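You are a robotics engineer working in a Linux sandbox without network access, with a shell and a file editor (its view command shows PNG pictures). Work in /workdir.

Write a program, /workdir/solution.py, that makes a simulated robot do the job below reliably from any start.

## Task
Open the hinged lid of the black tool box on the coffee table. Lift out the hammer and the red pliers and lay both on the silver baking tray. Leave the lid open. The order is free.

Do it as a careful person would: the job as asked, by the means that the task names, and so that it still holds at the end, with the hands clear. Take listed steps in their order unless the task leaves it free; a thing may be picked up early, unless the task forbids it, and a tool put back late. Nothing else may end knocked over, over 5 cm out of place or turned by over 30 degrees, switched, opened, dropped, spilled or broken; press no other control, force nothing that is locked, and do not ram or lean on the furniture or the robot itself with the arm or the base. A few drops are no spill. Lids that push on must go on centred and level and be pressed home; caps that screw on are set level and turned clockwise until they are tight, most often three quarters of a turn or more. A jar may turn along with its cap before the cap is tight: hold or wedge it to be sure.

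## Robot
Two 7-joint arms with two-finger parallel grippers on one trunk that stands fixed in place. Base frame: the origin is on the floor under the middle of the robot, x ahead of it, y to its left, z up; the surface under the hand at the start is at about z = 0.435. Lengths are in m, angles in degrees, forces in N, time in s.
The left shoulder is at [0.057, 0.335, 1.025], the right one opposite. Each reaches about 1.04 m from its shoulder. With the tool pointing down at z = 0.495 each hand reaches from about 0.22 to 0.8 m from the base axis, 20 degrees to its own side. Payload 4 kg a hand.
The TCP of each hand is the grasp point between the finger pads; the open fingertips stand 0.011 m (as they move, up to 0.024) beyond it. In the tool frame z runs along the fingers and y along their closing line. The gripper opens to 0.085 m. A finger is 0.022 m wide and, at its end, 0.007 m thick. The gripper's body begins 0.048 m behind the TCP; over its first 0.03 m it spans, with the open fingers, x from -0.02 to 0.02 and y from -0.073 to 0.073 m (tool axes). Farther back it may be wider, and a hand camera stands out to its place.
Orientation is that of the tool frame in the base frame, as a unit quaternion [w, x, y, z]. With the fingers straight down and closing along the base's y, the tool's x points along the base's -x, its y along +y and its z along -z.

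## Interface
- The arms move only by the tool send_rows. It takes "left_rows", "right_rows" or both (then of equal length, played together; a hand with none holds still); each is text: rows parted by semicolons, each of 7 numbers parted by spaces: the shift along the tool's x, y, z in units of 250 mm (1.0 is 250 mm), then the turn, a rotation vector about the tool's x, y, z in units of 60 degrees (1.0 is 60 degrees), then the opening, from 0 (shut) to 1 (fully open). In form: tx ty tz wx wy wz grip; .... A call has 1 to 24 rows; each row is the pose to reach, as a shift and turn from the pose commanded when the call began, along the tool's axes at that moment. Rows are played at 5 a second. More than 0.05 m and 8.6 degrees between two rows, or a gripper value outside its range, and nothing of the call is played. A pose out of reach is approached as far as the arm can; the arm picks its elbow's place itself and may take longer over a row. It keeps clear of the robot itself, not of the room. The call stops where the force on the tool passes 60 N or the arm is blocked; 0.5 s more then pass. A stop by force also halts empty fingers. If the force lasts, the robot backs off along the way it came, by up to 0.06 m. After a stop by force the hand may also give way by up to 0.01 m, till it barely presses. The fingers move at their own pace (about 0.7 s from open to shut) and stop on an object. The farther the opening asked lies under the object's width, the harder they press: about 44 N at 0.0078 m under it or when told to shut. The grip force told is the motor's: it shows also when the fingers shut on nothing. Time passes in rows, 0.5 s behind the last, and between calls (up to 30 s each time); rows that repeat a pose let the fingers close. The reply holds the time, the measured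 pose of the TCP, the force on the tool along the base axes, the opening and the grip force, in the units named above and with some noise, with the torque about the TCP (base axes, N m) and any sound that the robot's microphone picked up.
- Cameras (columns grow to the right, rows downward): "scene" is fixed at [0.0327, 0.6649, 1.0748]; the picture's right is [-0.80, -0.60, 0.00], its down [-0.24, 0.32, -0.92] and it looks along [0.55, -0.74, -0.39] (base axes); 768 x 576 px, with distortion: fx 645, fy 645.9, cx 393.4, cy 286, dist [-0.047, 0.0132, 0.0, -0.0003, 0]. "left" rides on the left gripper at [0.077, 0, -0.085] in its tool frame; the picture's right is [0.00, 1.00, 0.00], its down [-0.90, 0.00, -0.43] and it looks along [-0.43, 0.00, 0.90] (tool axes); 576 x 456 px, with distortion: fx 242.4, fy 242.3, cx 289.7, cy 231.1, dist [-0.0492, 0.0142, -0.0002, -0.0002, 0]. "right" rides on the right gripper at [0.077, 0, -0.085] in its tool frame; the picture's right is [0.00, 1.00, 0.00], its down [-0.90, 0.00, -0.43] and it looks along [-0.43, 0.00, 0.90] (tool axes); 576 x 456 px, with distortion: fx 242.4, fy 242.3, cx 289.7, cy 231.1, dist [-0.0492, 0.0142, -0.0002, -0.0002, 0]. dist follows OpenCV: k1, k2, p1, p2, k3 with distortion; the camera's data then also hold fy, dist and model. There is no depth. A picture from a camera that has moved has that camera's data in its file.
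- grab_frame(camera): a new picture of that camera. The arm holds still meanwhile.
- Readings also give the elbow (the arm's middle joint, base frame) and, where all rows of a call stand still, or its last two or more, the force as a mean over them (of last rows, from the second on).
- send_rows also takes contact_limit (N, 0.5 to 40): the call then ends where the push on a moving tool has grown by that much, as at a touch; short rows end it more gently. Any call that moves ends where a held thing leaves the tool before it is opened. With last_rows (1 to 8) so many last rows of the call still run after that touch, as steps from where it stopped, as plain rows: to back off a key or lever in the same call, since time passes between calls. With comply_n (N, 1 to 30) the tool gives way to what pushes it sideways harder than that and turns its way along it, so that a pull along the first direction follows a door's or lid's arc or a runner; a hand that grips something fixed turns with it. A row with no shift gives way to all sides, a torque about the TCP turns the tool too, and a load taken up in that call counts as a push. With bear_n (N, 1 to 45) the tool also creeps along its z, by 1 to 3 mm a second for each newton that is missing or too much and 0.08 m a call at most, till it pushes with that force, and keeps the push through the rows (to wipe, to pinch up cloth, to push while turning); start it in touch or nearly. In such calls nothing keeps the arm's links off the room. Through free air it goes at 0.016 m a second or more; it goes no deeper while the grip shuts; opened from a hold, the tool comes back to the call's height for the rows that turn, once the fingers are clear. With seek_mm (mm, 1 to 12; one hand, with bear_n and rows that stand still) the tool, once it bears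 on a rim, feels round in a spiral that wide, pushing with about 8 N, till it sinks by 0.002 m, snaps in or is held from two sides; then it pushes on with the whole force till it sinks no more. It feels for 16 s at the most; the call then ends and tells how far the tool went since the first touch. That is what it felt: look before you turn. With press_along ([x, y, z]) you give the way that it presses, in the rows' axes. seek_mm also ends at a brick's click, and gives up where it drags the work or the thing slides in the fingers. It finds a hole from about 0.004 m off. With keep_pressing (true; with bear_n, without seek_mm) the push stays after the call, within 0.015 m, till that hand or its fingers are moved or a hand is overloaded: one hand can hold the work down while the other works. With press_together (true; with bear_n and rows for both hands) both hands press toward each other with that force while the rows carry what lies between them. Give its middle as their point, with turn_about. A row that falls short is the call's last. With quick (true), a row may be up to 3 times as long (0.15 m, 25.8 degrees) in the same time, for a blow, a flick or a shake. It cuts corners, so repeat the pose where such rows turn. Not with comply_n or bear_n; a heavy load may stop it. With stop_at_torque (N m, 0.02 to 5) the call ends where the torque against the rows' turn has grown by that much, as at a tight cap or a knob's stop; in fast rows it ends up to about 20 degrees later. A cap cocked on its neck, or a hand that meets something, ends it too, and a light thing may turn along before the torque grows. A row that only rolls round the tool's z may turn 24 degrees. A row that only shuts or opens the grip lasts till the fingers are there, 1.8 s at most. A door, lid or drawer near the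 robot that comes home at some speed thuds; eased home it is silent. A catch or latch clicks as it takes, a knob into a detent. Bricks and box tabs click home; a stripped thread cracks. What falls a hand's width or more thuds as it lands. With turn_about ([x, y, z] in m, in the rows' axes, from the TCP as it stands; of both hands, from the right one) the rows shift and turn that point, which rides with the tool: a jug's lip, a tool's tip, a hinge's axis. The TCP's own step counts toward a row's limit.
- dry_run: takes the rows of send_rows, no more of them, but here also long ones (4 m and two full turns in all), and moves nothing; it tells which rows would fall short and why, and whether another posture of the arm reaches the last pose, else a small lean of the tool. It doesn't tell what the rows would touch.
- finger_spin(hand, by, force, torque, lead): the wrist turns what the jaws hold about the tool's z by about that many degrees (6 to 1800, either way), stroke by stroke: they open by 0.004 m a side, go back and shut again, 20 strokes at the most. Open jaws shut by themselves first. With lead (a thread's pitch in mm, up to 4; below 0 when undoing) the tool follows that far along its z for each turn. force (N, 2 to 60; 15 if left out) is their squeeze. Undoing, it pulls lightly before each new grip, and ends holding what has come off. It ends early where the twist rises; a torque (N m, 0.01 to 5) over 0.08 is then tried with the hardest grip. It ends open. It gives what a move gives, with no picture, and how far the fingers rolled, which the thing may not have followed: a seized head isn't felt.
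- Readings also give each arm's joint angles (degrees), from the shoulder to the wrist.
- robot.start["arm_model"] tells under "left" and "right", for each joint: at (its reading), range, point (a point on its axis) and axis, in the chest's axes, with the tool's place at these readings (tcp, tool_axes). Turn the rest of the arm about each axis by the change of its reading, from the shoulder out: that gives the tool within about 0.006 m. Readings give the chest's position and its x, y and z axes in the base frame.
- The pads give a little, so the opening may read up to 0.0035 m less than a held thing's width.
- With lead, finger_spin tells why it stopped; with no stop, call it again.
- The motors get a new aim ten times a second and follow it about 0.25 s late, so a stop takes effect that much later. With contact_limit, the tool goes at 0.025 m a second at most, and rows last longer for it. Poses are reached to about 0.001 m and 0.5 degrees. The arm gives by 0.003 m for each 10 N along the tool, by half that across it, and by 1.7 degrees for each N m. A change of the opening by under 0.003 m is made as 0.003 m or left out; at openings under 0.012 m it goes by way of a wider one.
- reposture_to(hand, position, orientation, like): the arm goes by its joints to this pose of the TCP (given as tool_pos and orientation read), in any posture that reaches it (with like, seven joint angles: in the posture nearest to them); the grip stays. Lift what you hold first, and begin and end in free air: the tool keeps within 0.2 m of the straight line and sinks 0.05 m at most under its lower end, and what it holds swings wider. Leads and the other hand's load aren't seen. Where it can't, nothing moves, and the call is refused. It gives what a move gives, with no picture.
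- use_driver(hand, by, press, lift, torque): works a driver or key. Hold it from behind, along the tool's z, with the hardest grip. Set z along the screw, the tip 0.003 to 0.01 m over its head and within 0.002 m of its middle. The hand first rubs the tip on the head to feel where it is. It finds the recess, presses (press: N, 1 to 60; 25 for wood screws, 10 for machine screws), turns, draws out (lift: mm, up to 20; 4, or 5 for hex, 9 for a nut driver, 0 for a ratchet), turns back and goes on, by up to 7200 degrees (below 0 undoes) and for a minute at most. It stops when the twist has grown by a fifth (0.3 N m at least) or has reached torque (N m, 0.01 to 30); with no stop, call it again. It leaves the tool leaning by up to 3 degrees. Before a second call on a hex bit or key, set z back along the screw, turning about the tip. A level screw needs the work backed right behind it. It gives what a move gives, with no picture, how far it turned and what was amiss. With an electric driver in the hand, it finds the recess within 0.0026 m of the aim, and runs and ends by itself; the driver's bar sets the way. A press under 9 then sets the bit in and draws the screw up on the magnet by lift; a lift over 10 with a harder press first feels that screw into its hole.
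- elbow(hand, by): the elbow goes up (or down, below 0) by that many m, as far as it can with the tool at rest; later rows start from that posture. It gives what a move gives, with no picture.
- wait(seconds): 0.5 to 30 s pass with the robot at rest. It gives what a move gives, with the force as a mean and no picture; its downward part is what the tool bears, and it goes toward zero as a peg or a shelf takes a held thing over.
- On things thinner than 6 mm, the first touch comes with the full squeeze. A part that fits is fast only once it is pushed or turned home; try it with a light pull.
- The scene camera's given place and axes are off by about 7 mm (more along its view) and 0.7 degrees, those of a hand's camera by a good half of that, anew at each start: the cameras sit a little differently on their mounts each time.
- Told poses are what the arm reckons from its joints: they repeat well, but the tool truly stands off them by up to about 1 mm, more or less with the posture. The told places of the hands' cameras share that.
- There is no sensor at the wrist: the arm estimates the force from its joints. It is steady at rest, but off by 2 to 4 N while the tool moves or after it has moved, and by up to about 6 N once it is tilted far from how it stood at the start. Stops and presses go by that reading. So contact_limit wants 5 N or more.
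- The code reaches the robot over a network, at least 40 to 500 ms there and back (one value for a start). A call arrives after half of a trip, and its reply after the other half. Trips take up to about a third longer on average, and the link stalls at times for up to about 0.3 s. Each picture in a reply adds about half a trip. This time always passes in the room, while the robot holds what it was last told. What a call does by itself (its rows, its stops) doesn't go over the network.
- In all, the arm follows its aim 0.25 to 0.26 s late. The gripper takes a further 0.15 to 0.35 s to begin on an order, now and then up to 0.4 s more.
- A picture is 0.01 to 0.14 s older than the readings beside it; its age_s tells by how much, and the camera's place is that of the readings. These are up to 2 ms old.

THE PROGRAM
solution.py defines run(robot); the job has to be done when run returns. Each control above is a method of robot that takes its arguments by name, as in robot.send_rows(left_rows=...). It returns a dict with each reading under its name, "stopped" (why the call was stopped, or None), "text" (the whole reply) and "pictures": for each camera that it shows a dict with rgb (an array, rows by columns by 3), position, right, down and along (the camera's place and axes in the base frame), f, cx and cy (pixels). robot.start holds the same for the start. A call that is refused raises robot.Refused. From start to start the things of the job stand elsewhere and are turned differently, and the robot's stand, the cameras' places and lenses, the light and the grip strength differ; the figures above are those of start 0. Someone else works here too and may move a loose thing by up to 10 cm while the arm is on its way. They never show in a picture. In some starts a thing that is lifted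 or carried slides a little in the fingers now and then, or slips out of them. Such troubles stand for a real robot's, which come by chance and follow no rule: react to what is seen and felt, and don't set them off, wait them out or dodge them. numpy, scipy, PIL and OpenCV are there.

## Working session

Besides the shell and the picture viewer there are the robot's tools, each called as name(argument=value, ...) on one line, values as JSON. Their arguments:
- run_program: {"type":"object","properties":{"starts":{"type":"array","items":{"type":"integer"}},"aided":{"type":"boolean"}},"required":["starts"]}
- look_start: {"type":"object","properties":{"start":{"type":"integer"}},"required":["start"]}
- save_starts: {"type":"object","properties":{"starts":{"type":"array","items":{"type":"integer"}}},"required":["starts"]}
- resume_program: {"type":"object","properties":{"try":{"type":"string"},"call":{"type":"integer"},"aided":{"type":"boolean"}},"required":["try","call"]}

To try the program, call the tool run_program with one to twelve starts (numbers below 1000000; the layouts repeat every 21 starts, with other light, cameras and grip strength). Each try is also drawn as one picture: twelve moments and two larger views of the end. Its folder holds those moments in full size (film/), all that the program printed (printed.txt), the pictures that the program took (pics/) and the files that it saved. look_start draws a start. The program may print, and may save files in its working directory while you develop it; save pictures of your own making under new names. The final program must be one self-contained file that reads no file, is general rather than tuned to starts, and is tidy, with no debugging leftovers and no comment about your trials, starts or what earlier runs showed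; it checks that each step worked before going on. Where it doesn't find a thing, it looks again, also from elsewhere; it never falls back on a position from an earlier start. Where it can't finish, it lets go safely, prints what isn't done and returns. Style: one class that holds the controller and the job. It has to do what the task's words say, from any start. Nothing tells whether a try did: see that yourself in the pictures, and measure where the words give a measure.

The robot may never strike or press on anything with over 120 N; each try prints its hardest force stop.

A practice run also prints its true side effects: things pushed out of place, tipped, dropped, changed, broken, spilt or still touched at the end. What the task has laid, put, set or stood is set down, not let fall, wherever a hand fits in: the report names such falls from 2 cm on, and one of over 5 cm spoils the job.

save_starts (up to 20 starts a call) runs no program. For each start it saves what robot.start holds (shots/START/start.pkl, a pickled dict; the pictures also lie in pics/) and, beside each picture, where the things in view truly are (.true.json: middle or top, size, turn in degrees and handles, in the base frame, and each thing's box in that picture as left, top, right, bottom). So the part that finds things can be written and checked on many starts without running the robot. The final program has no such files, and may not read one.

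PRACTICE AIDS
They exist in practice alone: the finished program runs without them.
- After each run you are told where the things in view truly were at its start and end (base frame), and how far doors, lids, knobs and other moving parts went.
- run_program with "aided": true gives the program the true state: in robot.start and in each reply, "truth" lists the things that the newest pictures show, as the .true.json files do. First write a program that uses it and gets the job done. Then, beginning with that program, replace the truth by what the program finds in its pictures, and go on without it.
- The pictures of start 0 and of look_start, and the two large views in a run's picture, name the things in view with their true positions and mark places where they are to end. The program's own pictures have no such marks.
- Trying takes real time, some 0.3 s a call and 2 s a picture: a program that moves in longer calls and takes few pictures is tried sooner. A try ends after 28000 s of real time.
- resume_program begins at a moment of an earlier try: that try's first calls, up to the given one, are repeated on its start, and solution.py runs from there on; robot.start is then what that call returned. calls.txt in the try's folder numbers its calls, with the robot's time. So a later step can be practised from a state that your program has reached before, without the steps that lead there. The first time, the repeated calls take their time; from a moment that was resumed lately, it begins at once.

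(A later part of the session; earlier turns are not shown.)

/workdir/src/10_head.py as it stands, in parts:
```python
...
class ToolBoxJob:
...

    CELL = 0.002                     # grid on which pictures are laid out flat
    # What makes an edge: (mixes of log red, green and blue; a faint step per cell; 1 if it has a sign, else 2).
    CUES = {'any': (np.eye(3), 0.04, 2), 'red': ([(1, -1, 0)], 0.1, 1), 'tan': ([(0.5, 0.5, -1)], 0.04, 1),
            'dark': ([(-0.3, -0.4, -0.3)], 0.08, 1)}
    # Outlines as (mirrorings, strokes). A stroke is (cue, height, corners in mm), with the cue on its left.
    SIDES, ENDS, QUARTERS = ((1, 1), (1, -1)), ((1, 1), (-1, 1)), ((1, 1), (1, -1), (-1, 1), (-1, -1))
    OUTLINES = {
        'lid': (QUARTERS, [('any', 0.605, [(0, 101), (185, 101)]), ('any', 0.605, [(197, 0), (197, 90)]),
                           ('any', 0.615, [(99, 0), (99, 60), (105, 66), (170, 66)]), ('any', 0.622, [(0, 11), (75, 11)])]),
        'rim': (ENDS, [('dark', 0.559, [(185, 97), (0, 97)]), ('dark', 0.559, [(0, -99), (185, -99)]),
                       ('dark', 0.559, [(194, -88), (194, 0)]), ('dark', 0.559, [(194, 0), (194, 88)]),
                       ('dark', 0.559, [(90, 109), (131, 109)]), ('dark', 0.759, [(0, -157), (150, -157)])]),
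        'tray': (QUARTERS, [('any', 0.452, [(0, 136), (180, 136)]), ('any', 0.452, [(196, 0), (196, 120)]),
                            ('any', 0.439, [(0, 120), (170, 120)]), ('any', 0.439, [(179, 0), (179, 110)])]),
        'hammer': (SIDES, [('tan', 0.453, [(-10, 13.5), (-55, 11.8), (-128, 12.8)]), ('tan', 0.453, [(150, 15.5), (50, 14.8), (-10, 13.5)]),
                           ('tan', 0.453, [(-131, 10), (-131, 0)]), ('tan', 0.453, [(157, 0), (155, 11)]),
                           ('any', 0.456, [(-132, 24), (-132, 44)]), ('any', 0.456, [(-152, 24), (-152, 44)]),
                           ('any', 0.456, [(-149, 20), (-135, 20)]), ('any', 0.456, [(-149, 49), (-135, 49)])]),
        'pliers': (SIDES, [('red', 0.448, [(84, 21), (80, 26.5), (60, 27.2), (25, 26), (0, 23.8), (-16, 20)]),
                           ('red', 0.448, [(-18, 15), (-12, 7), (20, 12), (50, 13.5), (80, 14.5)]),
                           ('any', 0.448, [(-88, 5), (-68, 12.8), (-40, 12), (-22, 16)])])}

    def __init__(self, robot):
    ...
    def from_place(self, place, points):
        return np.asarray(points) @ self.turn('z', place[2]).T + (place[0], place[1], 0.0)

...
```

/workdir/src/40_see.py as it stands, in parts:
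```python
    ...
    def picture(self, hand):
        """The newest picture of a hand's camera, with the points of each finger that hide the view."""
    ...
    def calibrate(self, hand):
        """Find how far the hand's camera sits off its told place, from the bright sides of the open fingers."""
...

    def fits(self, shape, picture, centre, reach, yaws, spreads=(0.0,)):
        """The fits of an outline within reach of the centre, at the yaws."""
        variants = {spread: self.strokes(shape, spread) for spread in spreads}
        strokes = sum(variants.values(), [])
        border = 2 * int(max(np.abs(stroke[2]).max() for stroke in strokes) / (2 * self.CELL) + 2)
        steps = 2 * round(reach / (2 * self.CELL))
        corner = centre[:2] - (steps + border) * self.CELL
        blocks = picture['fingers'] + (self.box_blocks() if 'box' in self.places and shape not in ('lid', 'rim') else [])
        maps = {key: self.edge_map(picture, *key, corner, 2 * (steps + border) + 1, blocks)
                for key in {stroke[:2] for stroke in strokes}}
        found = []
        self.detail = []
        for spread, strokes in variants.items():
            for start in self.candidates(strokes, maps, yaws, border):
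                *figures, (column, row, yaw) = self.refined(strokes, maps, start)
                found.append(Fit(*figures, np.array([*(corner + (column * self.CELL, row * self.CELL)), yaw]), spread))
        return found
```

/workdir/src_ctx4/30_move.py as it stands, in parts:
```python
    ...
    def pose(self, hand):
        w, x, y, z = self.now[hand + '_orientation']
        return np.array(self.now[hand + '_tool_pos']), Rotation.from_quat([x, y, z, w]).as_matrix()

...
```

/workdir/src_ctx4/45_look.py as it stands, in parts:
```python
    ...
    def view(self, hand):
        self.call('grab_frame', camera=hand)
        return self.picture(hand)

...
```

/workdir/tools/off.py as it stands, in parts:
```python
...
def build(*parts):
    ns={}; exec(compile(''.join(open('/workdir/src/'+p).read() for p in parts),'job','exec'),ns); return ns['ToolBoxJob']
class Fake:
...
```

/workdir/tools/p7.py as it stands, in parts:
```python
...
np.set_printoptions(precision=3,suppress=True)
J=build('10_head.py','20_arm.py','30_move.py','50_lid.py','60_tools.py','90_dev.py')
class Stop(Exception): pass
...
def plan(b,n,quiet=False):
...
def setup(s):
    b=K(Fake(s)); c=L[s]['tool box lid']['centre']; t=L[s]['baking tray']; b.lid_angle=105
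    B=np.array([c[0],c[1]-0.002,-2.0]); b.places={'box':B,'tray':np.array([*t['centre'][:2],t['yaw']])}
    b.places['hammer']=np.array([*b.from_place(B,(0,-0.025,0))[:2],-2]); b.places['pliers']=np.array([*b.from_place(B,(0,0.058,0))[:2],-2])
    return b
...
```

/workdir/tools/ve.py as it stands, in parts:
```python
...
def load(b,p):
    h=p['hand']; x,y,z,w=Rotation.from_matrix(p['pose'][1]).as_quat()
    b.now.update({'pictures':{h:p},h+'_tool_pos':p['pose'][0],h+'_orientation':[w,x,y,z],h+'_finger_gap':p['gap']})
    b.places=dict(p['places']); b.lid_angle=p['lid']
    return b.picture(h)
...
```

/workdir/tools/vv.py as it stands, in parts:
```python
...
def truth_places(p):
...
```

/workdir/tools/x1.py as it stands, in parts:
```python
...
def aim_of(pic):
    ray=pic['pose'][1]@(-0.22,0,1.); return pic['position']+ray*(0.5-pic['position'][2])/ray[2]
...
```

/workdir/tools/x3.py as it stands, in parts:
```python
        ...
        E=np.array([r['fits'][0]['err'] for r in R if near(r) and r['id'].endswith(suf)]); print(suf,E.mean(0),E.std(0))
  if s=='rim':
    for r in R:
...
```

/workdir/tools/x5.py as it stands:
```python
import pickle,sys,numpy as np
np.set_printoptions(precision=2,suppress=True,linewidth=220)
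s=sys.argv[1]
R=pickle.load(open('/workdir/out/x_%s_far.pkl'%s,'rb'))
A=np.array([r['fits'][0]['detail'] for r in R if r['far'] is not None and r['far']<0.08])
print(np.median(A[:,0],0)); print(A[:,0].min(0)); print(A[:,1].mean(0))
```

View /workdir/out/a.png

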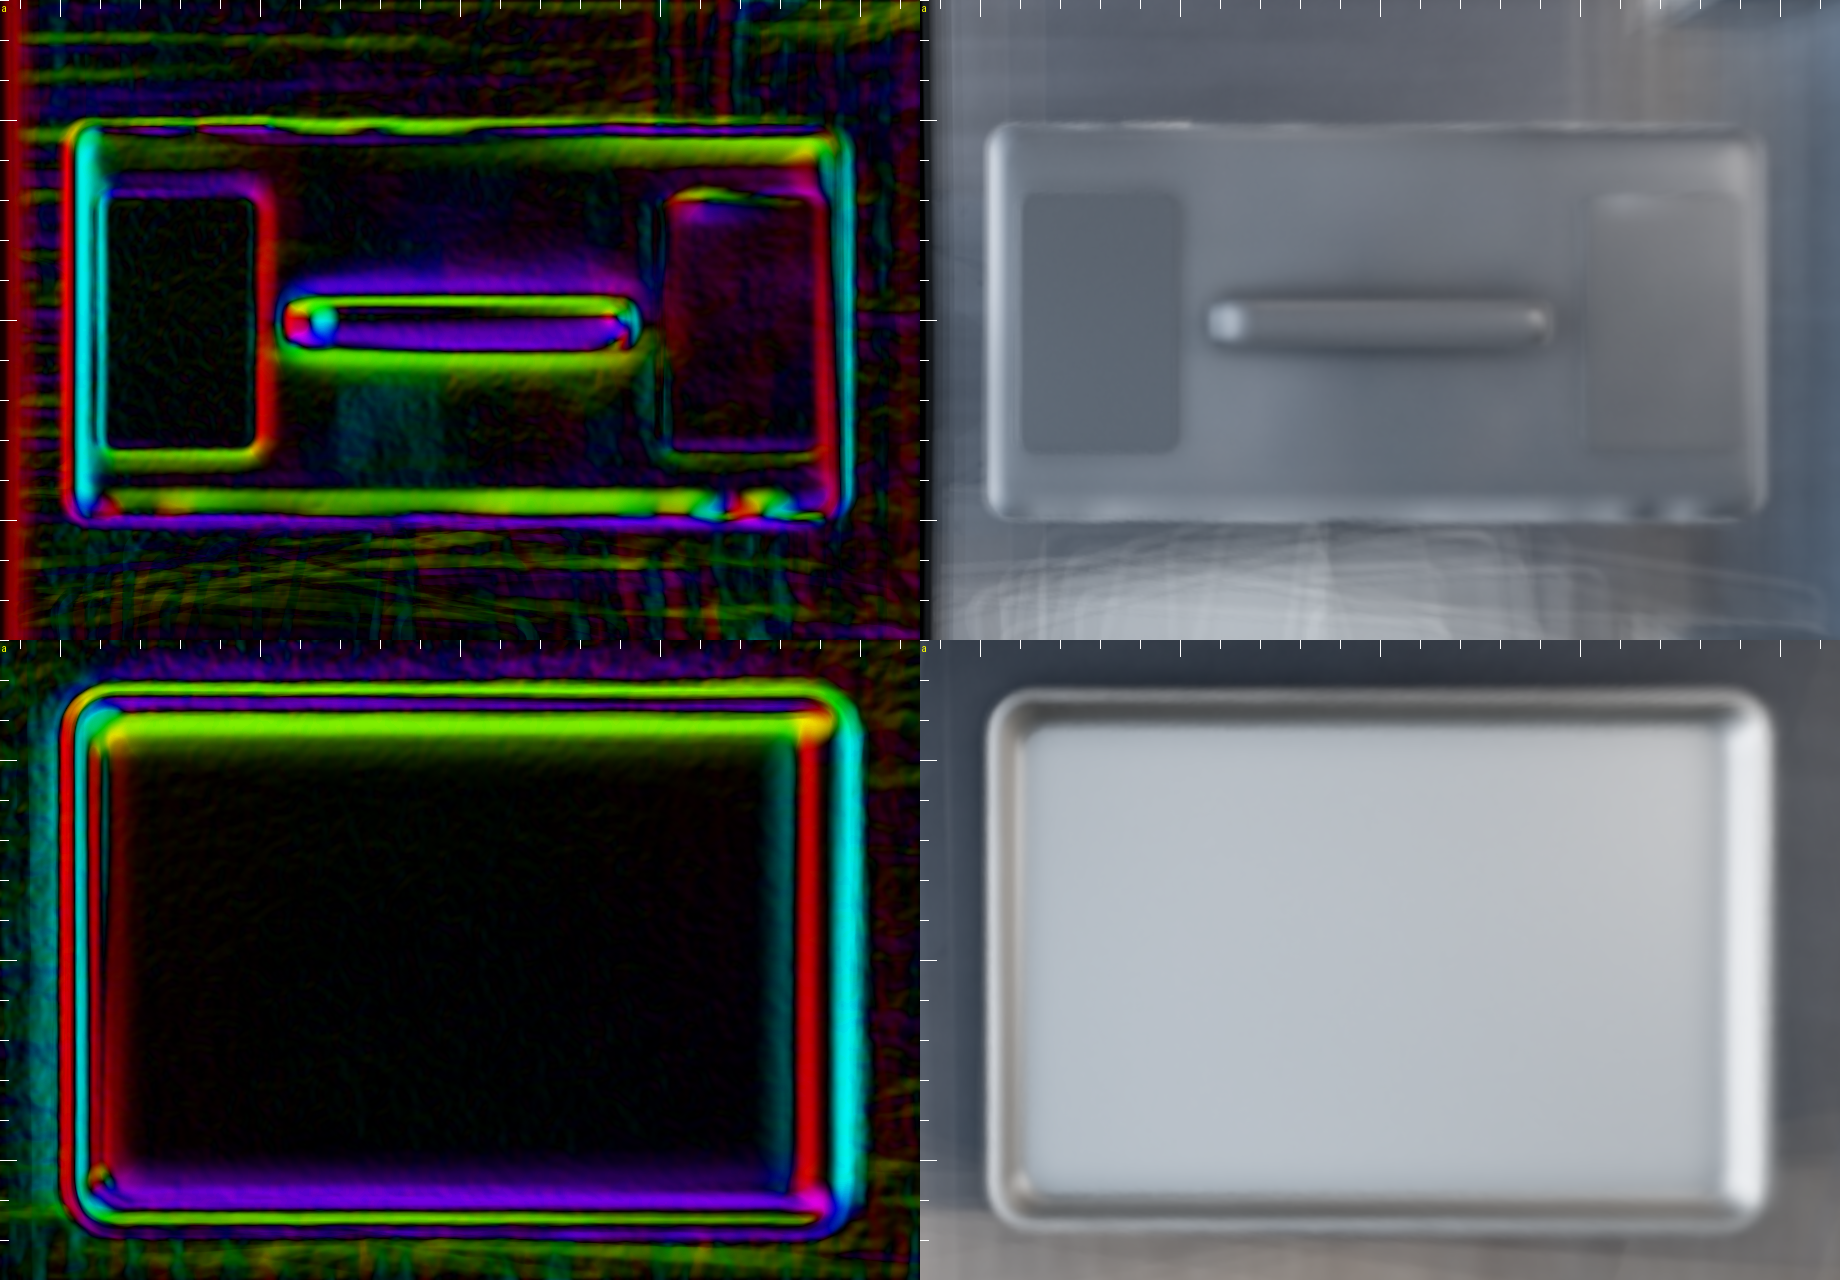

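```bash
cd /workdir && python3 - <<'E'
p='src/10_head.py'; s=open(p).read()
old=s[s.index("        'lid': (QUARTERS"):s.index("        'rim': (ENDS")]
new="""        'lid': (QUARTERS, [('any', 0.605, [(0, 101), (185, 101)]), ('dark', 0.615, [(196, 90), (196, 0)]),
                           ('any', 0.615, [(99, 0), (99, 60), (105, 66), (170, 66)]),
                           ('dark', 0.615, [(0, 10.5), (72, 10.5)]), ('dark', 0.615, [(72, 20), (0, 20)])]),
"""
s=s.replace(old,new)
old=s[s.index("        'tray': (QUARTERS"):s.index("        'hammer': (SIDES")]
new="""        'tray': (QUARTERS, [('dark', 0.452, [(0, 136), (180, 136)]), ('dark', 0.452, [(196, 120), (196, 0)]),
                            ('dark', 0.452, [(0, 117), (165, 117)]), ('any', 0.439, [(179, 0), (179, 110)])]),
"""
s=s.replace(old,new)
open(p,'w').write(s)
E
cd tools; export OMP_NUM_THREADS=1; sed -i "s/^  if s=='rim':/  if s=='rimx':/" x3.py; python3 x1.py lid,tray far && python3 x2.py lid,tray far | grep -v "false\|true" && python3 x3.py lid,tray; python3 x5.py lid; python3 x5.py tray
```

```text
== lid ('survey', 'abs') n 62 top good 0 t 1.3
== lid ('survey', 'far') n 24 top good 2 t 1.3
   err mean [ 0.9  11.17  0.  ] sd [0.1  1.52 1.74] max [ 1.   12.69  1.74]
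   margin [(0.06, '030_136_03'), (0.13, '028_125_03')]
== lid ('survey', 'near') n 48 top good 48 t 1.3
   err mean [-1.26 -2.51 -0.37] sd [1.83 1.72 0.29] max [4.87 5.98 0.91]
   margin [(0.14, '030_138_04'), (0.15, '028_114_04'), (0.15, '028_126_04'), (0.16, '030_136_04')]
== tray ('survey', 'far') n 67 top good 9 t 0.9
   err mean [-0.18  4.55 -0.38] sd [1.77 4.28 0.58] max [ 3.53 13.98  1.33]
   margin [(0.13, '028_106_04'), (0.15, '030_127_04'), (0.16, '028_123_04'), (0.2, '030_141_04')]
== tray ('survey', 'near') n 50 top good 48 t 0.9
   err mean [-0.24 -0.5  -0.18] sd [2.08 2.05 0.29] max [5.08 5.11 0.84]
   margin [(0.2, '028_123_16'), (0.2, '028_123_25'), (0.21, '028_109_03'), (0.21, '030_127_03')]
   BAD 028_112_03 [0.34, 0.36, 0.0, 0.92] [-56.97 -64.28  89.83] [[0.32, 0.32, -0.08, 1.0]]
   BAD 028_112_16 [0.33, 0.33, -0.05, 1.0] [19.33 -2.91 -0.01] [[0.32, 0.32, -0.08, 1.0]]
lid rank true [(0.42, '030_138_04'), (0.45, '028_112_04')] 0.52 margin [(0.14, '030_138_04'), (0.15, '028_114_04')] false [(0.36, 1.0, '028_112_11'), (0.35, 1.0, '030_137_11'), (0.33, 0.91, '028_111_11')]
lid r+w true [(0.31, '030_138_04'), (0.36, '028_112_04')] 0.45 margin [(0.12, '030_138_04'), (0.16, '028_114_04')] false [(0.25, 1.0, '028_112_11'), (0.23, 1.0, '030_137_11'), (0.22, 0.89, '030_137_11')]
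lid tot+w true [(0.31, '030_138_04'), (0.36, '028_112_04')] 0.45 margin [(0.13, '030_138_04'), (0.16, '028_114_04')] false [(0.25, 1.0, '028_112_11'), (0.23, 1.0, '030_137_11'), (0.21, 1.0, '030_142_11')]
lid w true [(0.2, '030_138_04'), (0.26, '028_112_04')] 0.38 margin [(0.11, '030_138_04'), (0.18, '028_114_04')] false [(0.14, 1.0, '028_112_11'), (0.12, 0.9, '028_126_11'), (0.11, 1.0, '030_142_11')]
_04 [-1.22 -1.46 -0.43] [1.8  1.41 0.25]
_08 [-1.29 -3.56 -0.31] [1.85 1.31 0.31]
tray rank true [(0.32, '028_112_03'), (0.32, '028_112_16')] 0.67 margin [(-0.02, '028_112_03'), (0.02, '028_112_16')] false [(0.43, 0.81, '028_111_04'), (0.37, 0.62, '030_136_04'), (0.36, 0.62, '030_136_08')]
tray r+w true [(0.12, '028_112_03'), (0.12, '028_112_16')] 0.55 margin [(-0.07, '028_112_03'), (-0.03, '028_112_16')] false [(0.28, 0.81, '028_111_04'), (0.25, 0.37, '030_142_04'), (0.21, 0.62, '030_136_08')]
tray tot+w true [(0.12, '028_112_03'), (0.12, '028_112_16')] 0.55 margin [(-0.06, '028_112_03'), (-0.02, '028_112_16')] false [(0.26, 0.81, '028_111_04'), (0.18, 0.37, '030_142_04'), (0.17, 0.97, '028_120_04')]
tray w true [(-0.08, '028_112_03'), (-0.08, '028_112_16')] 0.42 margin [(-0.12, '028_112_03'), (-0.08, '028_112_16')] false [(0.14, 0.81, '028_111_04'), (0.14, 0.37, '030_142_04'), (0.14, 0.28, '030_138_04')]
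[0.35 0.41 0.35 0.37 0.59 0.58 0.87 0.86 0.2  0.15 0.46 0.53 0.76 0.63 0.73 0.58 0.59 0.63 0.63 0.67]
[ 0.26  0.17  0.2   0.19 -0.35 -0.35  0.47  0.44  0.11  0.03  0.24  0.37  0.68  0.47  0.65  0.4   0.46  0.58  0.52  0.62]
[1. 1. 1. 1. 1. 1. 1. 1. 1. 1. 1. 1. 1. 1. 1. 1. 1. 1. 1. 1.]
[0.85 0.77 0.84 0.44 0.93 0.92 0.92 0.91 0.92 0.77 0.91 0.89 0.44 0.48 0.18 0.21]
[ 0.   -0.22  0.3  -0.42 -0.02  0.04 -0.01 -0.07 -0.27  0.01 -0.39  0.09  0.34  0.1  -0.01 -0.05]
[0.93 1.   1.   1.   1.   1.   0.98 1.   0.98 1.   1.   1.   1.   1.   0.99 1.  ]
```

```bash
cd /workdir && python3 - <<'E'
p='src/10_head.py'; s=open(p).read()
s=s.replace("('dark', 0.615, [(196, 90), (196, 0)])","('any', 0.605, [(197, 0), (197, 90)])")
old=s[s.index("        'tray': (QUARTERS"):s.index("        'hammer': (SIDES")]
new="""        'tray': (QUARTERS, [('any', 0.452, [(0, 136), (180, 136)]), ('any', 0.452, [(196, 0), (196, 120)]),
                            ('any', 0.439, [(0, 120), (170, 120)]), ('any', 0.439, [(179, 0), (179, 110)])]),
"""
s=s.replace(old,new)
open(p,'w').write(s)
E
cd tools; export OMP_NUM_THREADS=1; python3 x1.py lid,tray far && python3 x2.py lid far | grep -v "false\|true" && python3 x3.py lid; python3 x5.py lid; python3 x5.py tray; python3 x1.py lid,tray,hammer,pliers close;  python3 x2.py lid,tray,hammer,pliers close | grep -v "rank\|margin"
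```

```text
== lid ('survey', 'abs') n 62 top good 0 t 1.3
== lid ('survey', 'far') n 24 top good 3 t 1.3
   err mean [ 2.54 11.2   0.06] sd [1.29 1.22 1.53] max [ 4.23 12.66  1.91]
   margin [(0.05, '028_125_03'), (0.06, '028_114_03'), (0.08, '030_136_03')]
== lid ('survey', 'near') n 48 top good 48 t 1.3
   err mean [ 1.   -2.52 -0.39] sd [2.65 1.74 0.3 ] max [7.1  6.14 1.01]
   margin [(0.12, '030_137_08'), (0.14, '028_107_04'), (0.14, '028_114_08'), (0.15, '030_136_08')]
lid rank true [(0.4, '028_112_08'), (0.43, '028_107_08')] 0.46 margin [(0.12, '030_137_08'), (0.14, '028_107_04')] false [(0.3, 0.9, '030_137_11'), (0.3, 0.85, '028_123_16'), (0.29, 1.0, '030_137_11')]
lid r+w true [(0.33, '028_112_08'), (0.35, '028_107_08')] 0.4 margin [(0.14, '030_137_08'), (0.17, '028_107_04')] false [(0.21, 1.0, '030_137_11'), (0.2, 1.0, '028_112_11'), (0.2, 0.91, '028_120_11')]
lid tot+w true [(0.33, '028_112_08'), (0.35, '028_107_08')] 0.4 margin [(0.14, '030_137_08'), (0.17, '028_107_04')] false [(0.21, 1.0, '030_137_11'), (0.2, 1.0, '028_112_11'), (0.2, 0.9, '030_137_11')]
lid w true [(0.25, '028_112_08'), (0.28, '028_107_08')] 0.35 margin [(0.16, '030_137_08'), (0.2, '028_111_08')] false [(0.13, 1.0, '030_137_11'), (0.12, 1.0, '028_112_11'), (0.11, 1.0, '030_142_11')]
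_04 [ 0.51 -1.44 -0.45] [2.28 1.43 0.25]
_08 [ 1.5  -3.6  -0.33] [2.88 1.3  0.32]
[0.35 0.41 0.34 0.36 0.38 0.42 0.43 0.46 0.2  0.16 0.48 0.54 0.75 0.61 0.73 0.58 0.58 0.62 0.63 0.68]
[ 0.26  0.17  0.2   0.2  -0.    0.14  0.28  0.25  0.09  0.06  0.21  0.32  0.67  0.49  0.66  0.42  0.45  0.57  0.52  0.62]
[1. 1. 1. 1. 1. 1. 1. 1. 1. 1. 1. 1. 1. 1. 1. 1. 1. 1. 1. 1.]
[0.32 0.26 0.28 0.24 0.45 0.42 0.35 0.36 0.34 0.27 0.31 0.28 0.44 0.48 0.19 0.23]
[-0.1   0.01 -0.01  0.11  0.22 -0.04 -0.07  0.24 -0.04  0.    0.19  0.06  0.16  0.01  0.03  0.06]
[0.93 1.   1.   1.   1.   1.   1.   1.   0.98 1.   1.   1.   1.   1.   1.   1.  ]
== lid ('swing_lid', '') n 24 top good 24 t 0.1
   err mean [ 6.13 -3.32 -0.39] sd [3.69 1.11 0.67] max [12.78  5.57  1.46]
   true strength [(0.36, '030_139_09'), (0.37, '030_131_09'), (0.38, '028_118_09')] med 0.45
   true weakest [(0.21, '028_118_09'), (0.21, '030_139_09'), (0.22, '028_123_09')] med 0.31
   true seen [(0.73, '028_118_09'), (0.73, '028_120_09'), (0.73, '030_131_09')] med 0.77
   false 57 strength [(0.36, 0.73, '028_106_09'), (0.35, 0.66, '030_134_09'), (0.35, 0.68, '028_119_09'), (0.34, 0.75, '028_114_09')] [0.25 0.33 0.34]
   false 57 weakest [(0.17, 0.66, '030_134_09'), (0.16, 0.68, '028_119_09'), (0.16, 0.65, '028_120_09'), (0.16, 0.66, '030_141_09')] [0.05 0.12 0.15]
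== lid ('touch_wall', 'left') n 24 top good 20 t 0.1
   err mean [  2.06 -11.39  -0.36] sd [1.91 1.98 0.75] max [ 4.75 14.02  1.44]
   true strength [(0.3, '028_111_06'), (0.34, '028_107_06'), (0.34, '028_120_06')] med 0.37
   true weakest [(0.11, '028_111_06'), (0.13, '030_139_06'), (0.16, '028_120_06')] med 0.19
   true seen [(0.96, '030_139_06'), (0.97, '028_118_06'), (0.99, '028_106_06')] med 1.0
   BAD 028_112_06 [0.35, 0.35, 0.13, 0.99] [  5.71 -17.69  -1.4 ] [[0.2, 0.21, -0.04, 0.93]]
   BAD 028_119_06 [0.37, 0.37, 0.17, 1.0] [  3.63 -15.08  -0.94] []
   BAD 030_127_06 [0.4, 0.4, 0.21, 1.0] [  3.18 -15.58  -0.23] [[0.24, 0.24, -0.01, 0.96]]
   BAD 030_142_06 [0.36, 0.36, 0.16, 1.0] [  2.85 -14.83  -1.19] []
   false 48 strength [(0.27, 0.96, '030_127_06'), (0.26, 0.93, '028_106_06'), (0.25, 0.93, '028_112_06'), (0.25, 0.96, '028_125_06')] [0.12 0.23 0.24]
   false 48 weakest [(0.06, 0.93, '028_106_06'), (0.06, 0.97, '030_136_06'), (0.06, 0.96, '028_125_06'), (0.05, 0.96, '030_127_06')] [-0.02  0.03  0.05]
== lid ('touch_wall', 'right') n 24 top good 22 t 0.1
   err mean [ 2.72 11.64 -1.67] sd [1.41 1.5  2.27] max [ 4.87 13.73  4.01]
   true strength [(0.29, '030_136_05'), (0.29, '030_137_05'), (0.3, '028_107_05')] med 0.32
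   true weakest [(0.05, '030_136_05'), (0.05, '030_142_05'), (0.06, '028_107_05')] med 0.1
   true seen [(0.74, '028_109_05'), (0.74, '028_114_05'), (0.75, '030_138_05')] med 0.8
   BAD 028_111_05 [0.31, 0.36, 0.18, 0.75] [ 4.48 14.96 -0.79] [[0.2, 0.21, -0.15, 0.83]]
   BAD 028_112_05 [0.27, 0.31, 0.15, 0.73] [-3.06 14.9  -0.81] [[0.17, 0.19, -0.11, 0.76]]
   false 72 strength [(0.22, 0.68, '028_112_05'), (0.22, 0.89, '028_107_05'), (0.22, 0.8, '028_112_05'), (0.22, 0.71, '028_111_05')] [0.18 0.2  0.21]
   false 72 weakest [(0.04, 0.89, '028_107_05'), (0.03, 0.86, '028_109_05'), (0.03, 0.89, '030_143_05'), (0.03, 0.99, '030_137_05')] [-0.02  0.01  0.02]
== tray ('carry', '') n 57 top good 56 t 0.1
   err mean [ 1.64 -0.38 -0.42] sd [4.71 2.16 0.65] max [14.87  5.02  2.01]
   true strength [(0.16, '028_120_27'), (0.2, '030_145_15'), (0.22, '028_120_26')] med 0.27
   true weakest [(0.02, '028_120_27'), (0.02, '030_145_15'), (0.04, '030_142_24')] med 0.12
   true seen [(0.51, '030_138_24'), (0.52, '030_131_15'), (0.52, '030_137_15')] med 0.57
   BAD 030_136_15 [0.22, 0.28, 0.11, 0.64] [-17.5   -0.06   0.28] [[0.2, 0.25, 0.13, 0.61]]
   false 154 strength [(0.29, 0.55, '030_136_24'), (0.27, 0.59, '028_107_15'), (0.25, 0.56, '028_111_15'), (0.23, 0.55, '030_141_15')] [0.1  0.17 0.2 ]
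   false 154 weakest [(0.15, 0.59, '028_107_15'), (0.13, 0.54, '030_142_24'), (0.13, 0.55, '028_106_15'), (0.11, 0.56, '028_111_15')] [-0.01  0.03  0.06]
== hammer ('pick', '') n 40 top good 40 t 0.1
   err mean [ 2.9  -0.41 -0.03] sd [1.87 1.37 0.46] max [7.23 3.09 1.16]
   true strength [(0.59, '028_119_13'), (0.6, '028_112_13'), (0.6, '028_126_13')] med 0.64
   true weakest [(0.24, '028_112_13'), (0.25, '028_119_20'), (0.26, '028_125_13')] med 0.33
   true seen [(0.75, '030_143_19'), (0.77, '028_120_40'), (0.77, '030_138_13')] med 0.8
   false 96 strength [(0.68, 0.52, '028_120_29'), (0.63, 0.56, '028_120_40'), (0.56, 0.86, '030_143_16'), (0.55, 0.83, '028_118_29')] [0.18 0.22 0.47]
   false 96 weakest [(0.26, 0.28, '028_118_25'), (0.2, 0.52, '028_120_29'), (0.18, 0.56, '028_120_40'), (0.17, 0.31, '030_143_19')] [0.   0.08 0.11]
== hammer ('pick_low', '') n 40 top good 40 t 0.1
   err mean [-7.62 -0.65 -0.35] sd [3.67 0.9  0.95] max [13.14  3.35  3.03]
   true strength [(0.48, '028_125_14'), (0.55, '030_136_14'), (0.57, '030_129_14')] med 0.63
   true weakest [(-0.19, '028_118_34'), (-0.17, '028_118_22'), (-0.15, '030_127_14')] med 0.13
   true seen [(0.36, '028_120_37'), (0.43, '028_120_30'), (0.44, '028_120_23')] med 0.5
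   false 110 strength [(0.68, 0.44, '028_118_22'), (0.66, 0.51, '030_143_17'), (0.65, 0.32, '028_120_23'), (0.64, 0.31, '028_120_23')] [0.18 0.25 0.28]
   false 110 weakest [(0.79, 0.31, '028_120_23'), (0.78, 0.32, '028_120_23'), (0.37, 0.19, '028_120_30'), (0.3, 0.44, '028_118_22')] [0.04 0.11 0.17]
== pliers ('pick', '') n 56 top good 56 t 0.3
   err mean [ 1.47 -1.4  -0.66] sd [1.64 1.68 0.77] max [5.29 5.51 4.25]
   true strength [(0.68, '028_111_22'), (0.7, '028_119_29'), (0.71, '028_112_22')] med 0.75
   true weakest [(0.5, '028_111_18'), (0.52, '028_111_22'), (0.52, '028_112_18')] med 0.57
   true seen [(0.79, '028_109_21'), (0.81, '030_145_18'), (0.83, '028_109_18')] med 1.0
   false 126 strength [(0.63, 0.53, '028_119_25'), (0.54, 0.51, '030_143_28'), (0.51, 0.59, '030_141_21'), (0.48, 0.6, '030_129_21')] [0.23 0.34 0.37]
   false 126 weakest [(0.33, 0.53, '028_119_25'), (0.29, 0.63, '028_109_21'), (0.29, 0.38, '030_141_32'), (0.27, 0.49, '028_120_48')] [0.   0.06 0.18]
== pliers ('pick_low', '') n 56 top good 56 t 0.2
   err mean [ 1.3  -1.91 -0.67] sd [2.56 1.26 1.1 ] max [11.29  6.04  4.29]
   true strength [(0.43, '030_139_23'), (0.54, '030_138_23'), (0.54, '030_139_19')] med 0.65
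   true weakest [(0.18, '030_139_23'), (0.23, '030_131_19'), (0.25, '028_106_23')] med 0.43
   true seen [(0.56, '028_106_23'), (0.64, '030_139_23'), (0.67, '030_129_22')] med 0.74
   false 159 strength [(0.61, 0.45, '028_106_23'), (0.54, 0.58, '028_109_26'), (0.52, 0.32, '030_141_22'), (0.48, 0.54, '028_120_56')] [0.3  0.37 0.39]
   false 159 weakest [(0.62, 0.32, '030_141_22'), (0.59, 0.32, '028_109_22'), (0.5, 0.25, '028_120_46'), (0.39, 0.58, '028_109_26')] [0.02 0.16 0.22]
```

```bash
cd /workdir && sed -i "s/('dark', 0.615, \[(0, 10.5), (72, 10.5)\]), ('dark', 0.615, \[(72, 20), (0, 20)\])/('dark', 0.626, [(0, 10), (70, 10)]), ('dark', 0.615, [(72, 20), (0, 20)])/" src/10_head.py && cd tools && cat off.py | head -40; ls ../shots/0 ../shots/0/pics; cat > x6.py <<'E'
from x1 import *
import json
from off import build,Fake
def run(n):
    J=build('10_head.py','20_arm.py','30_move.py','40_see.py','60_tools.py','90_dev.py'); b=J(Fake(n)); out=[]
    tr=sum((json.load(open(f)) if isinstance(json.load(open(f)),list) else json.load(open(f))['things'] for f in glob.glob('/workdir/shots/%d/pics/*.true.json'%n)),[])
    T=truth_places({'truth':tr})
    for h in b.HANDS:
        b.calibrate(h); pic=b.picture(h); pic['pose']=b.pose(h)
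        for shape in('lid','tray'):
            t=T.get('box' if shape=='lid' else 'tray'); F=b.fits(shape,pic,aim_of(pic),0.32,range(-90,90,2))
            out.append(dict(n=n,hand=h,shape=shape,far=np.linalg.norm(t[:2]-aim_of(pic)[:2]),fits=[dict(f._asdict(),err=np.linalg.norm(f.place[:2]-t[:2])) for f in F]))
    return out
if __name__=='__main__':
    with mp.Pool(2) as P: R=sum(P.map(run,range(40),1),[])
    pickle.dump(R,open('../out/x_start.pkl','wb'))
    for shape in('lid','tray'):
        for nm,m in (('rank',lambda f:f['rank']),('tot+w',lambda f:(f['strength']+f['weakest'])*f['seen']/2),('r+w',lambda f:(f['rank']+f['weakest']*f['seen']**.5)/2)):
            res=[]
            for n in range(40):
                f,h=max(((f,r['hand']) for r in R if r['n']==n and r['shape']==shape for f in r['fits']),key=lambda e:m(e[0])); res.append((round(float(m(f)),2),round(f['err']*1000),h[0]))
            print(shape,nm,sum(e<70 for _,e,_ in res),sorted(res)[:8],[r for r in res if r[1]>=70])
E
export OMP_NUM_THREADS=1; python3 x6.py
```

```text
import sys,pickle,time,itertools,numpy as np
sys.path.insert(0,'/workdir/tools')
from layouts import L
def build(*parts):
    ns={}; exec(compile(''.join(open('/workdir/src/'+p).read() for p in parts),'job','exec'),ns); return ns['ToolBoxJob']
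class Fake:
    def __init__(s,n): s.start=pickle.load(open(f'/workdir/shots/{n}/start.pkl','rb'))
../shots/0:
pics
start.pkl

../shots/0/pics:
000_left.json
000_left.png
000_left.true.json
000_right.json
000_right.png
000_right.true.json
000_scene.json
000_scene.png
000_scene.true.json
lid rank 40 [(0.29, 9, 'l'), (0.3, 6, 'r'), (0.31, 2, 'l'), (0.31, 4, 'r'), (0.32, 3, 'l'), (0.32, 4, 'l'), (0.32, 7, 'l'), (0.33, 2, 'l')] []
lid tot+w 40 [(0.15, 11, 'r'), (0.17, 1, 'l'), (0.17, 6, 'l'), (0.17, 7, 'l'), (0.18, 2, 'l'), (0.18, 3, 'l'), (0.18, 9, 'r'), (0.19, 6, 'r')] []
lid r+w 40 [(0.17, 11, 'r'), (0.18, 1, 'l'), (0.19, 3, 'l'), (0.19, 7, 'l'), (0.19, 9, 'r'), (0.2, 6, 'l'), (0.2, 6, 'r'), (0.21, 2, 'l')] []
tray rank 40 [(0.24, 3, 'r'), (0.25, 6, 'r'), (0.26, 2, 'r'), (0.27, 2, 'r'), (0.27, 3, 'r'), (0.27, 4, 'r'), (0.27, 4, 'r'), (0.27, 6, 'r')] []
tray tot+w 40 [(0.19, 3, 'r'), (0.19, 6, 'r'), (0.2, 2, 'r'), (0.2, 2, 'r'), (0.21, 6, 'r'), (0.22, 2, 'r'), (0.22, 4, 'r'), (0.23, 4, 'r')] []
tray r+w 40 [(0.2, 2, 'r'), (0.22, 3, 'r'), (0.22, 4, 'r'), (0.22, 6, 'r'), (0.23, 4, 'r'), (0.24, 2, 'r'), (0.24, 3, 'r'), (0.24, 4, 'r')] []
```

```bash
cd /workdir && python3 - <<'E'
p='src/40_see.py'; s=open(p).read()
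s=s.replace("def fits(self, shape, picture, centre, reach, yaws):","def fits(self, shape, picture, centre, reach, yaws, spreads=(0.0,)):")
s=s.replace("for spread in (range(0, 19, 3) if shape == 'pliers' else [0])}","for spread in spreads}")
s=s.replace("fits = self.fits(name, picture, centre, 0.2, range(-180, 180, 3))","fits = self.fits(name, picture, centre, 0.2, range(-180, 180, 3), range(0, 19, 3) if name == 'pliers' else [0.0])")
open(p,'w').write(s)
p='src/45_look.py'; s=open(p).read()
s=s.replace("""        fit = max(self.fits(name, self.view(hand), place, 0.012, place[2] + np.arange(-4, 5, 2)), key=lambda fit: fit.part)
""","""        fits = self.fits(name, self.view(hand), place, 0.012, place[2] + np.arange(-4, 5, 2), [self.spreads[name]])
        fit = max(fits, key=lambda fit: fit.part)
""")
open(p,'w').write(s)
p='src/95_watch.py'; s=open(p).read()
s=s.replace("centre, reach, yaws):","centre, reach, yaws, *more):").replace("centre, reach, yaws)\n","centre, reach, yaws, *more)\n")
open(p,'w').write(s)
E
tools/mk.sh dev; cd tools; python3 - <<'E'
import pickle,collections
for k in('far','close'):
    R=pickle.load(open('/workdir/out/x_pliers_%s.pkl'%k,'rb'))
    print(collections.Counter((r['kind'],r['fits'][0]['spread']) for r in R if r['off'] is None and r['fits'][0]['rank']>0.45))
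E
sed -i "s/'30_move.py','50_lid.py'/'30_move.py','40_see.py','50_lid.py'/" p7.py
cat > p9.py <<'E'
from p7 import *
import multiprocessing as mp
def one(a):
    s,k=a; rng=np.random.default_rng(s*10+k); b=setup(s); b.spreads={'hammer':0,'pliers':0}
    B=b.places['box']; N=lambda: rng.normal(0,1,3)*(0.003,0.0025,0.8)
    b.places['pliers']=np.array([*b.from_place(B,(0,0.0595,0))[:2],-2])+N(); b.places['hammer']+=N(); b.places['tray']+=N()
    t=time.time(); r=[plan(b,n,True) for n in('hammer','pliers')]
    return s,k,r,round(time.time()-t,1)
if __name__=='__main__':
    with mp.Pool(2) as P:
        R=P.map(one,[(s,k) for s in range(21) for k in range(3)],1)
    print([r for r in R if r[2]!=[True,True]], max(r[3] for r in R))
E
export OMP_NUM_THREADS=1; time python3 p9.py
```

```text
Counter({('survey', 0): 76, ('survey', 3): 4, ('survey', 12): 3, ('survey', 9): 2})
Counter({('pick', 0): 55, ('pick_low', 0): 50, ('pick_low', 3): 4, ('pick', 3): 1})
[] 15.7
real	5m15.149s
user	10m13.504s
sys	0m0.123s
```

run_program(starts=[150,151,152,153], aided=true)

```text
start 150: the program ran to its end; ended at 519 s after 184 calls; force stops 0; side effects: none; picture: runs/031_start150/film.png
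truly, at the start (base frame, m): tool box lid middle [0.572, 0.111, 0.602], turned to -0.0 degrees (shut 0.0, open 105.0); baking tray middle [0.398, -0.204, 0.444], turned 4.0 degrees
truly, at the end (base frame, m): tool box lid middle [0.571, -0.072, 0.652], turned to 105.0 degrees (shut 0.0, open 105.0); hammer middle [0.395, -0.234, 0.455], turned -177.0 degrees; baking tray middle [0.398, -0.204, 0.444], turned 4.0 degrees; pliers middle [0.355, -0.158, 0.447], turned -172.0 degrees
truly, parts that move: tool box lid turns from 0 (shut) to 105 (open) degrees: -0 at the start, -0 to 105 on the way, 105 at the end
Done.

start 151: the program ran to its end; ended at 503 s after 184 calls; force stops 0; side effects: none; picture: runs/031_start151/film.png
truly, at the start (base frame, m): tool box lid middle [0.694, 0.061, 0.602], turned to -0.0 degrees (shut 0.0, open 105.0); baking tray middle [0.611, -0.248, 0.444], turned -167.0 degrees
truly, at the end (base frame, m): tool box lid middle [0.693, -0.124, 0.652], turned to 105.0 degrees (shut 0.0, open 105.0); hammer middle [0.621, -0.293, 0.455], turned -167.0 degrees; baking tray middle [0.611, -0.248, 0.444], turned -167.0 degrees; pliers middle [0.567, -0.205, 0.447], turned -165.0 degrees
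truly, parts that move: tool box lid turns from 0 (shut) to 105 (open) degrees: -0 at the start, -0 to 105 on the way, 105 at the end
Done.

start 152: the program ran to its end; ended at 467 s after 173 calls; force stops 0; side effects: none; picture: runs/031_start152/film.png
truly, at the start (base frame, m): tool box lid middle [0.672, 0.061, 0.602], turned to -0.0 degrees (shut 0.0, open 105.0); baking tray middle [0.635, -0.267, 0.444], turned 172.0 degrees
truly, at the end (base frame, m): tool box lid middle [0.671, -0.12, 0.652], turned to 105.0 degrees (shut 0.0, open 105.0); hammer middle [0.628, -0.315, 0.455], turned 172.0 degrees; baking tray middle [0.635, -0.267, 0.444], turned 172.0 degrees; pliers middle [0.675, -0.237, 0.447], turned 173.0 degrees
truly, parts that move: tool box lid turns from 0 (shut) to 105 (open) degrees: -0 at the start, -0 to 105 on the way, 105 at the end
Done.

start 153: the program ran to its end; ended at 503 s after 173 calls; force stops 0; side effects: none; picture: runs/031_start153/film.png
truly, at the start (base frame, m): tool box lid middle [0.645, 0.111, 0.602], turned to -0.0 degrees (shut 0.0, open 105.0); baking tray middle [0.736, -0.205, 0.444], turned -12.0 degrees
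truly, at the end (base frame, m): tool box lid middle [0.642, -0.069, 0.652], turned to 105.0 degrees (shut 0.0, open 105.0); hammer middle [0.73, -0.221, 0.455], turned -178.0 degrees; baking tray middle [0.736, -0.205, 0.444], turned -12.0 degrees; pliers middle [0.784, -0.287, 0.447], turned 168.0 degrees
truly, parts that move: tool box lid turns from 0 (shut) to 105 (open) degrees: -0 at the start, -0 to 105 on the way, 105 at the end
Done.
```

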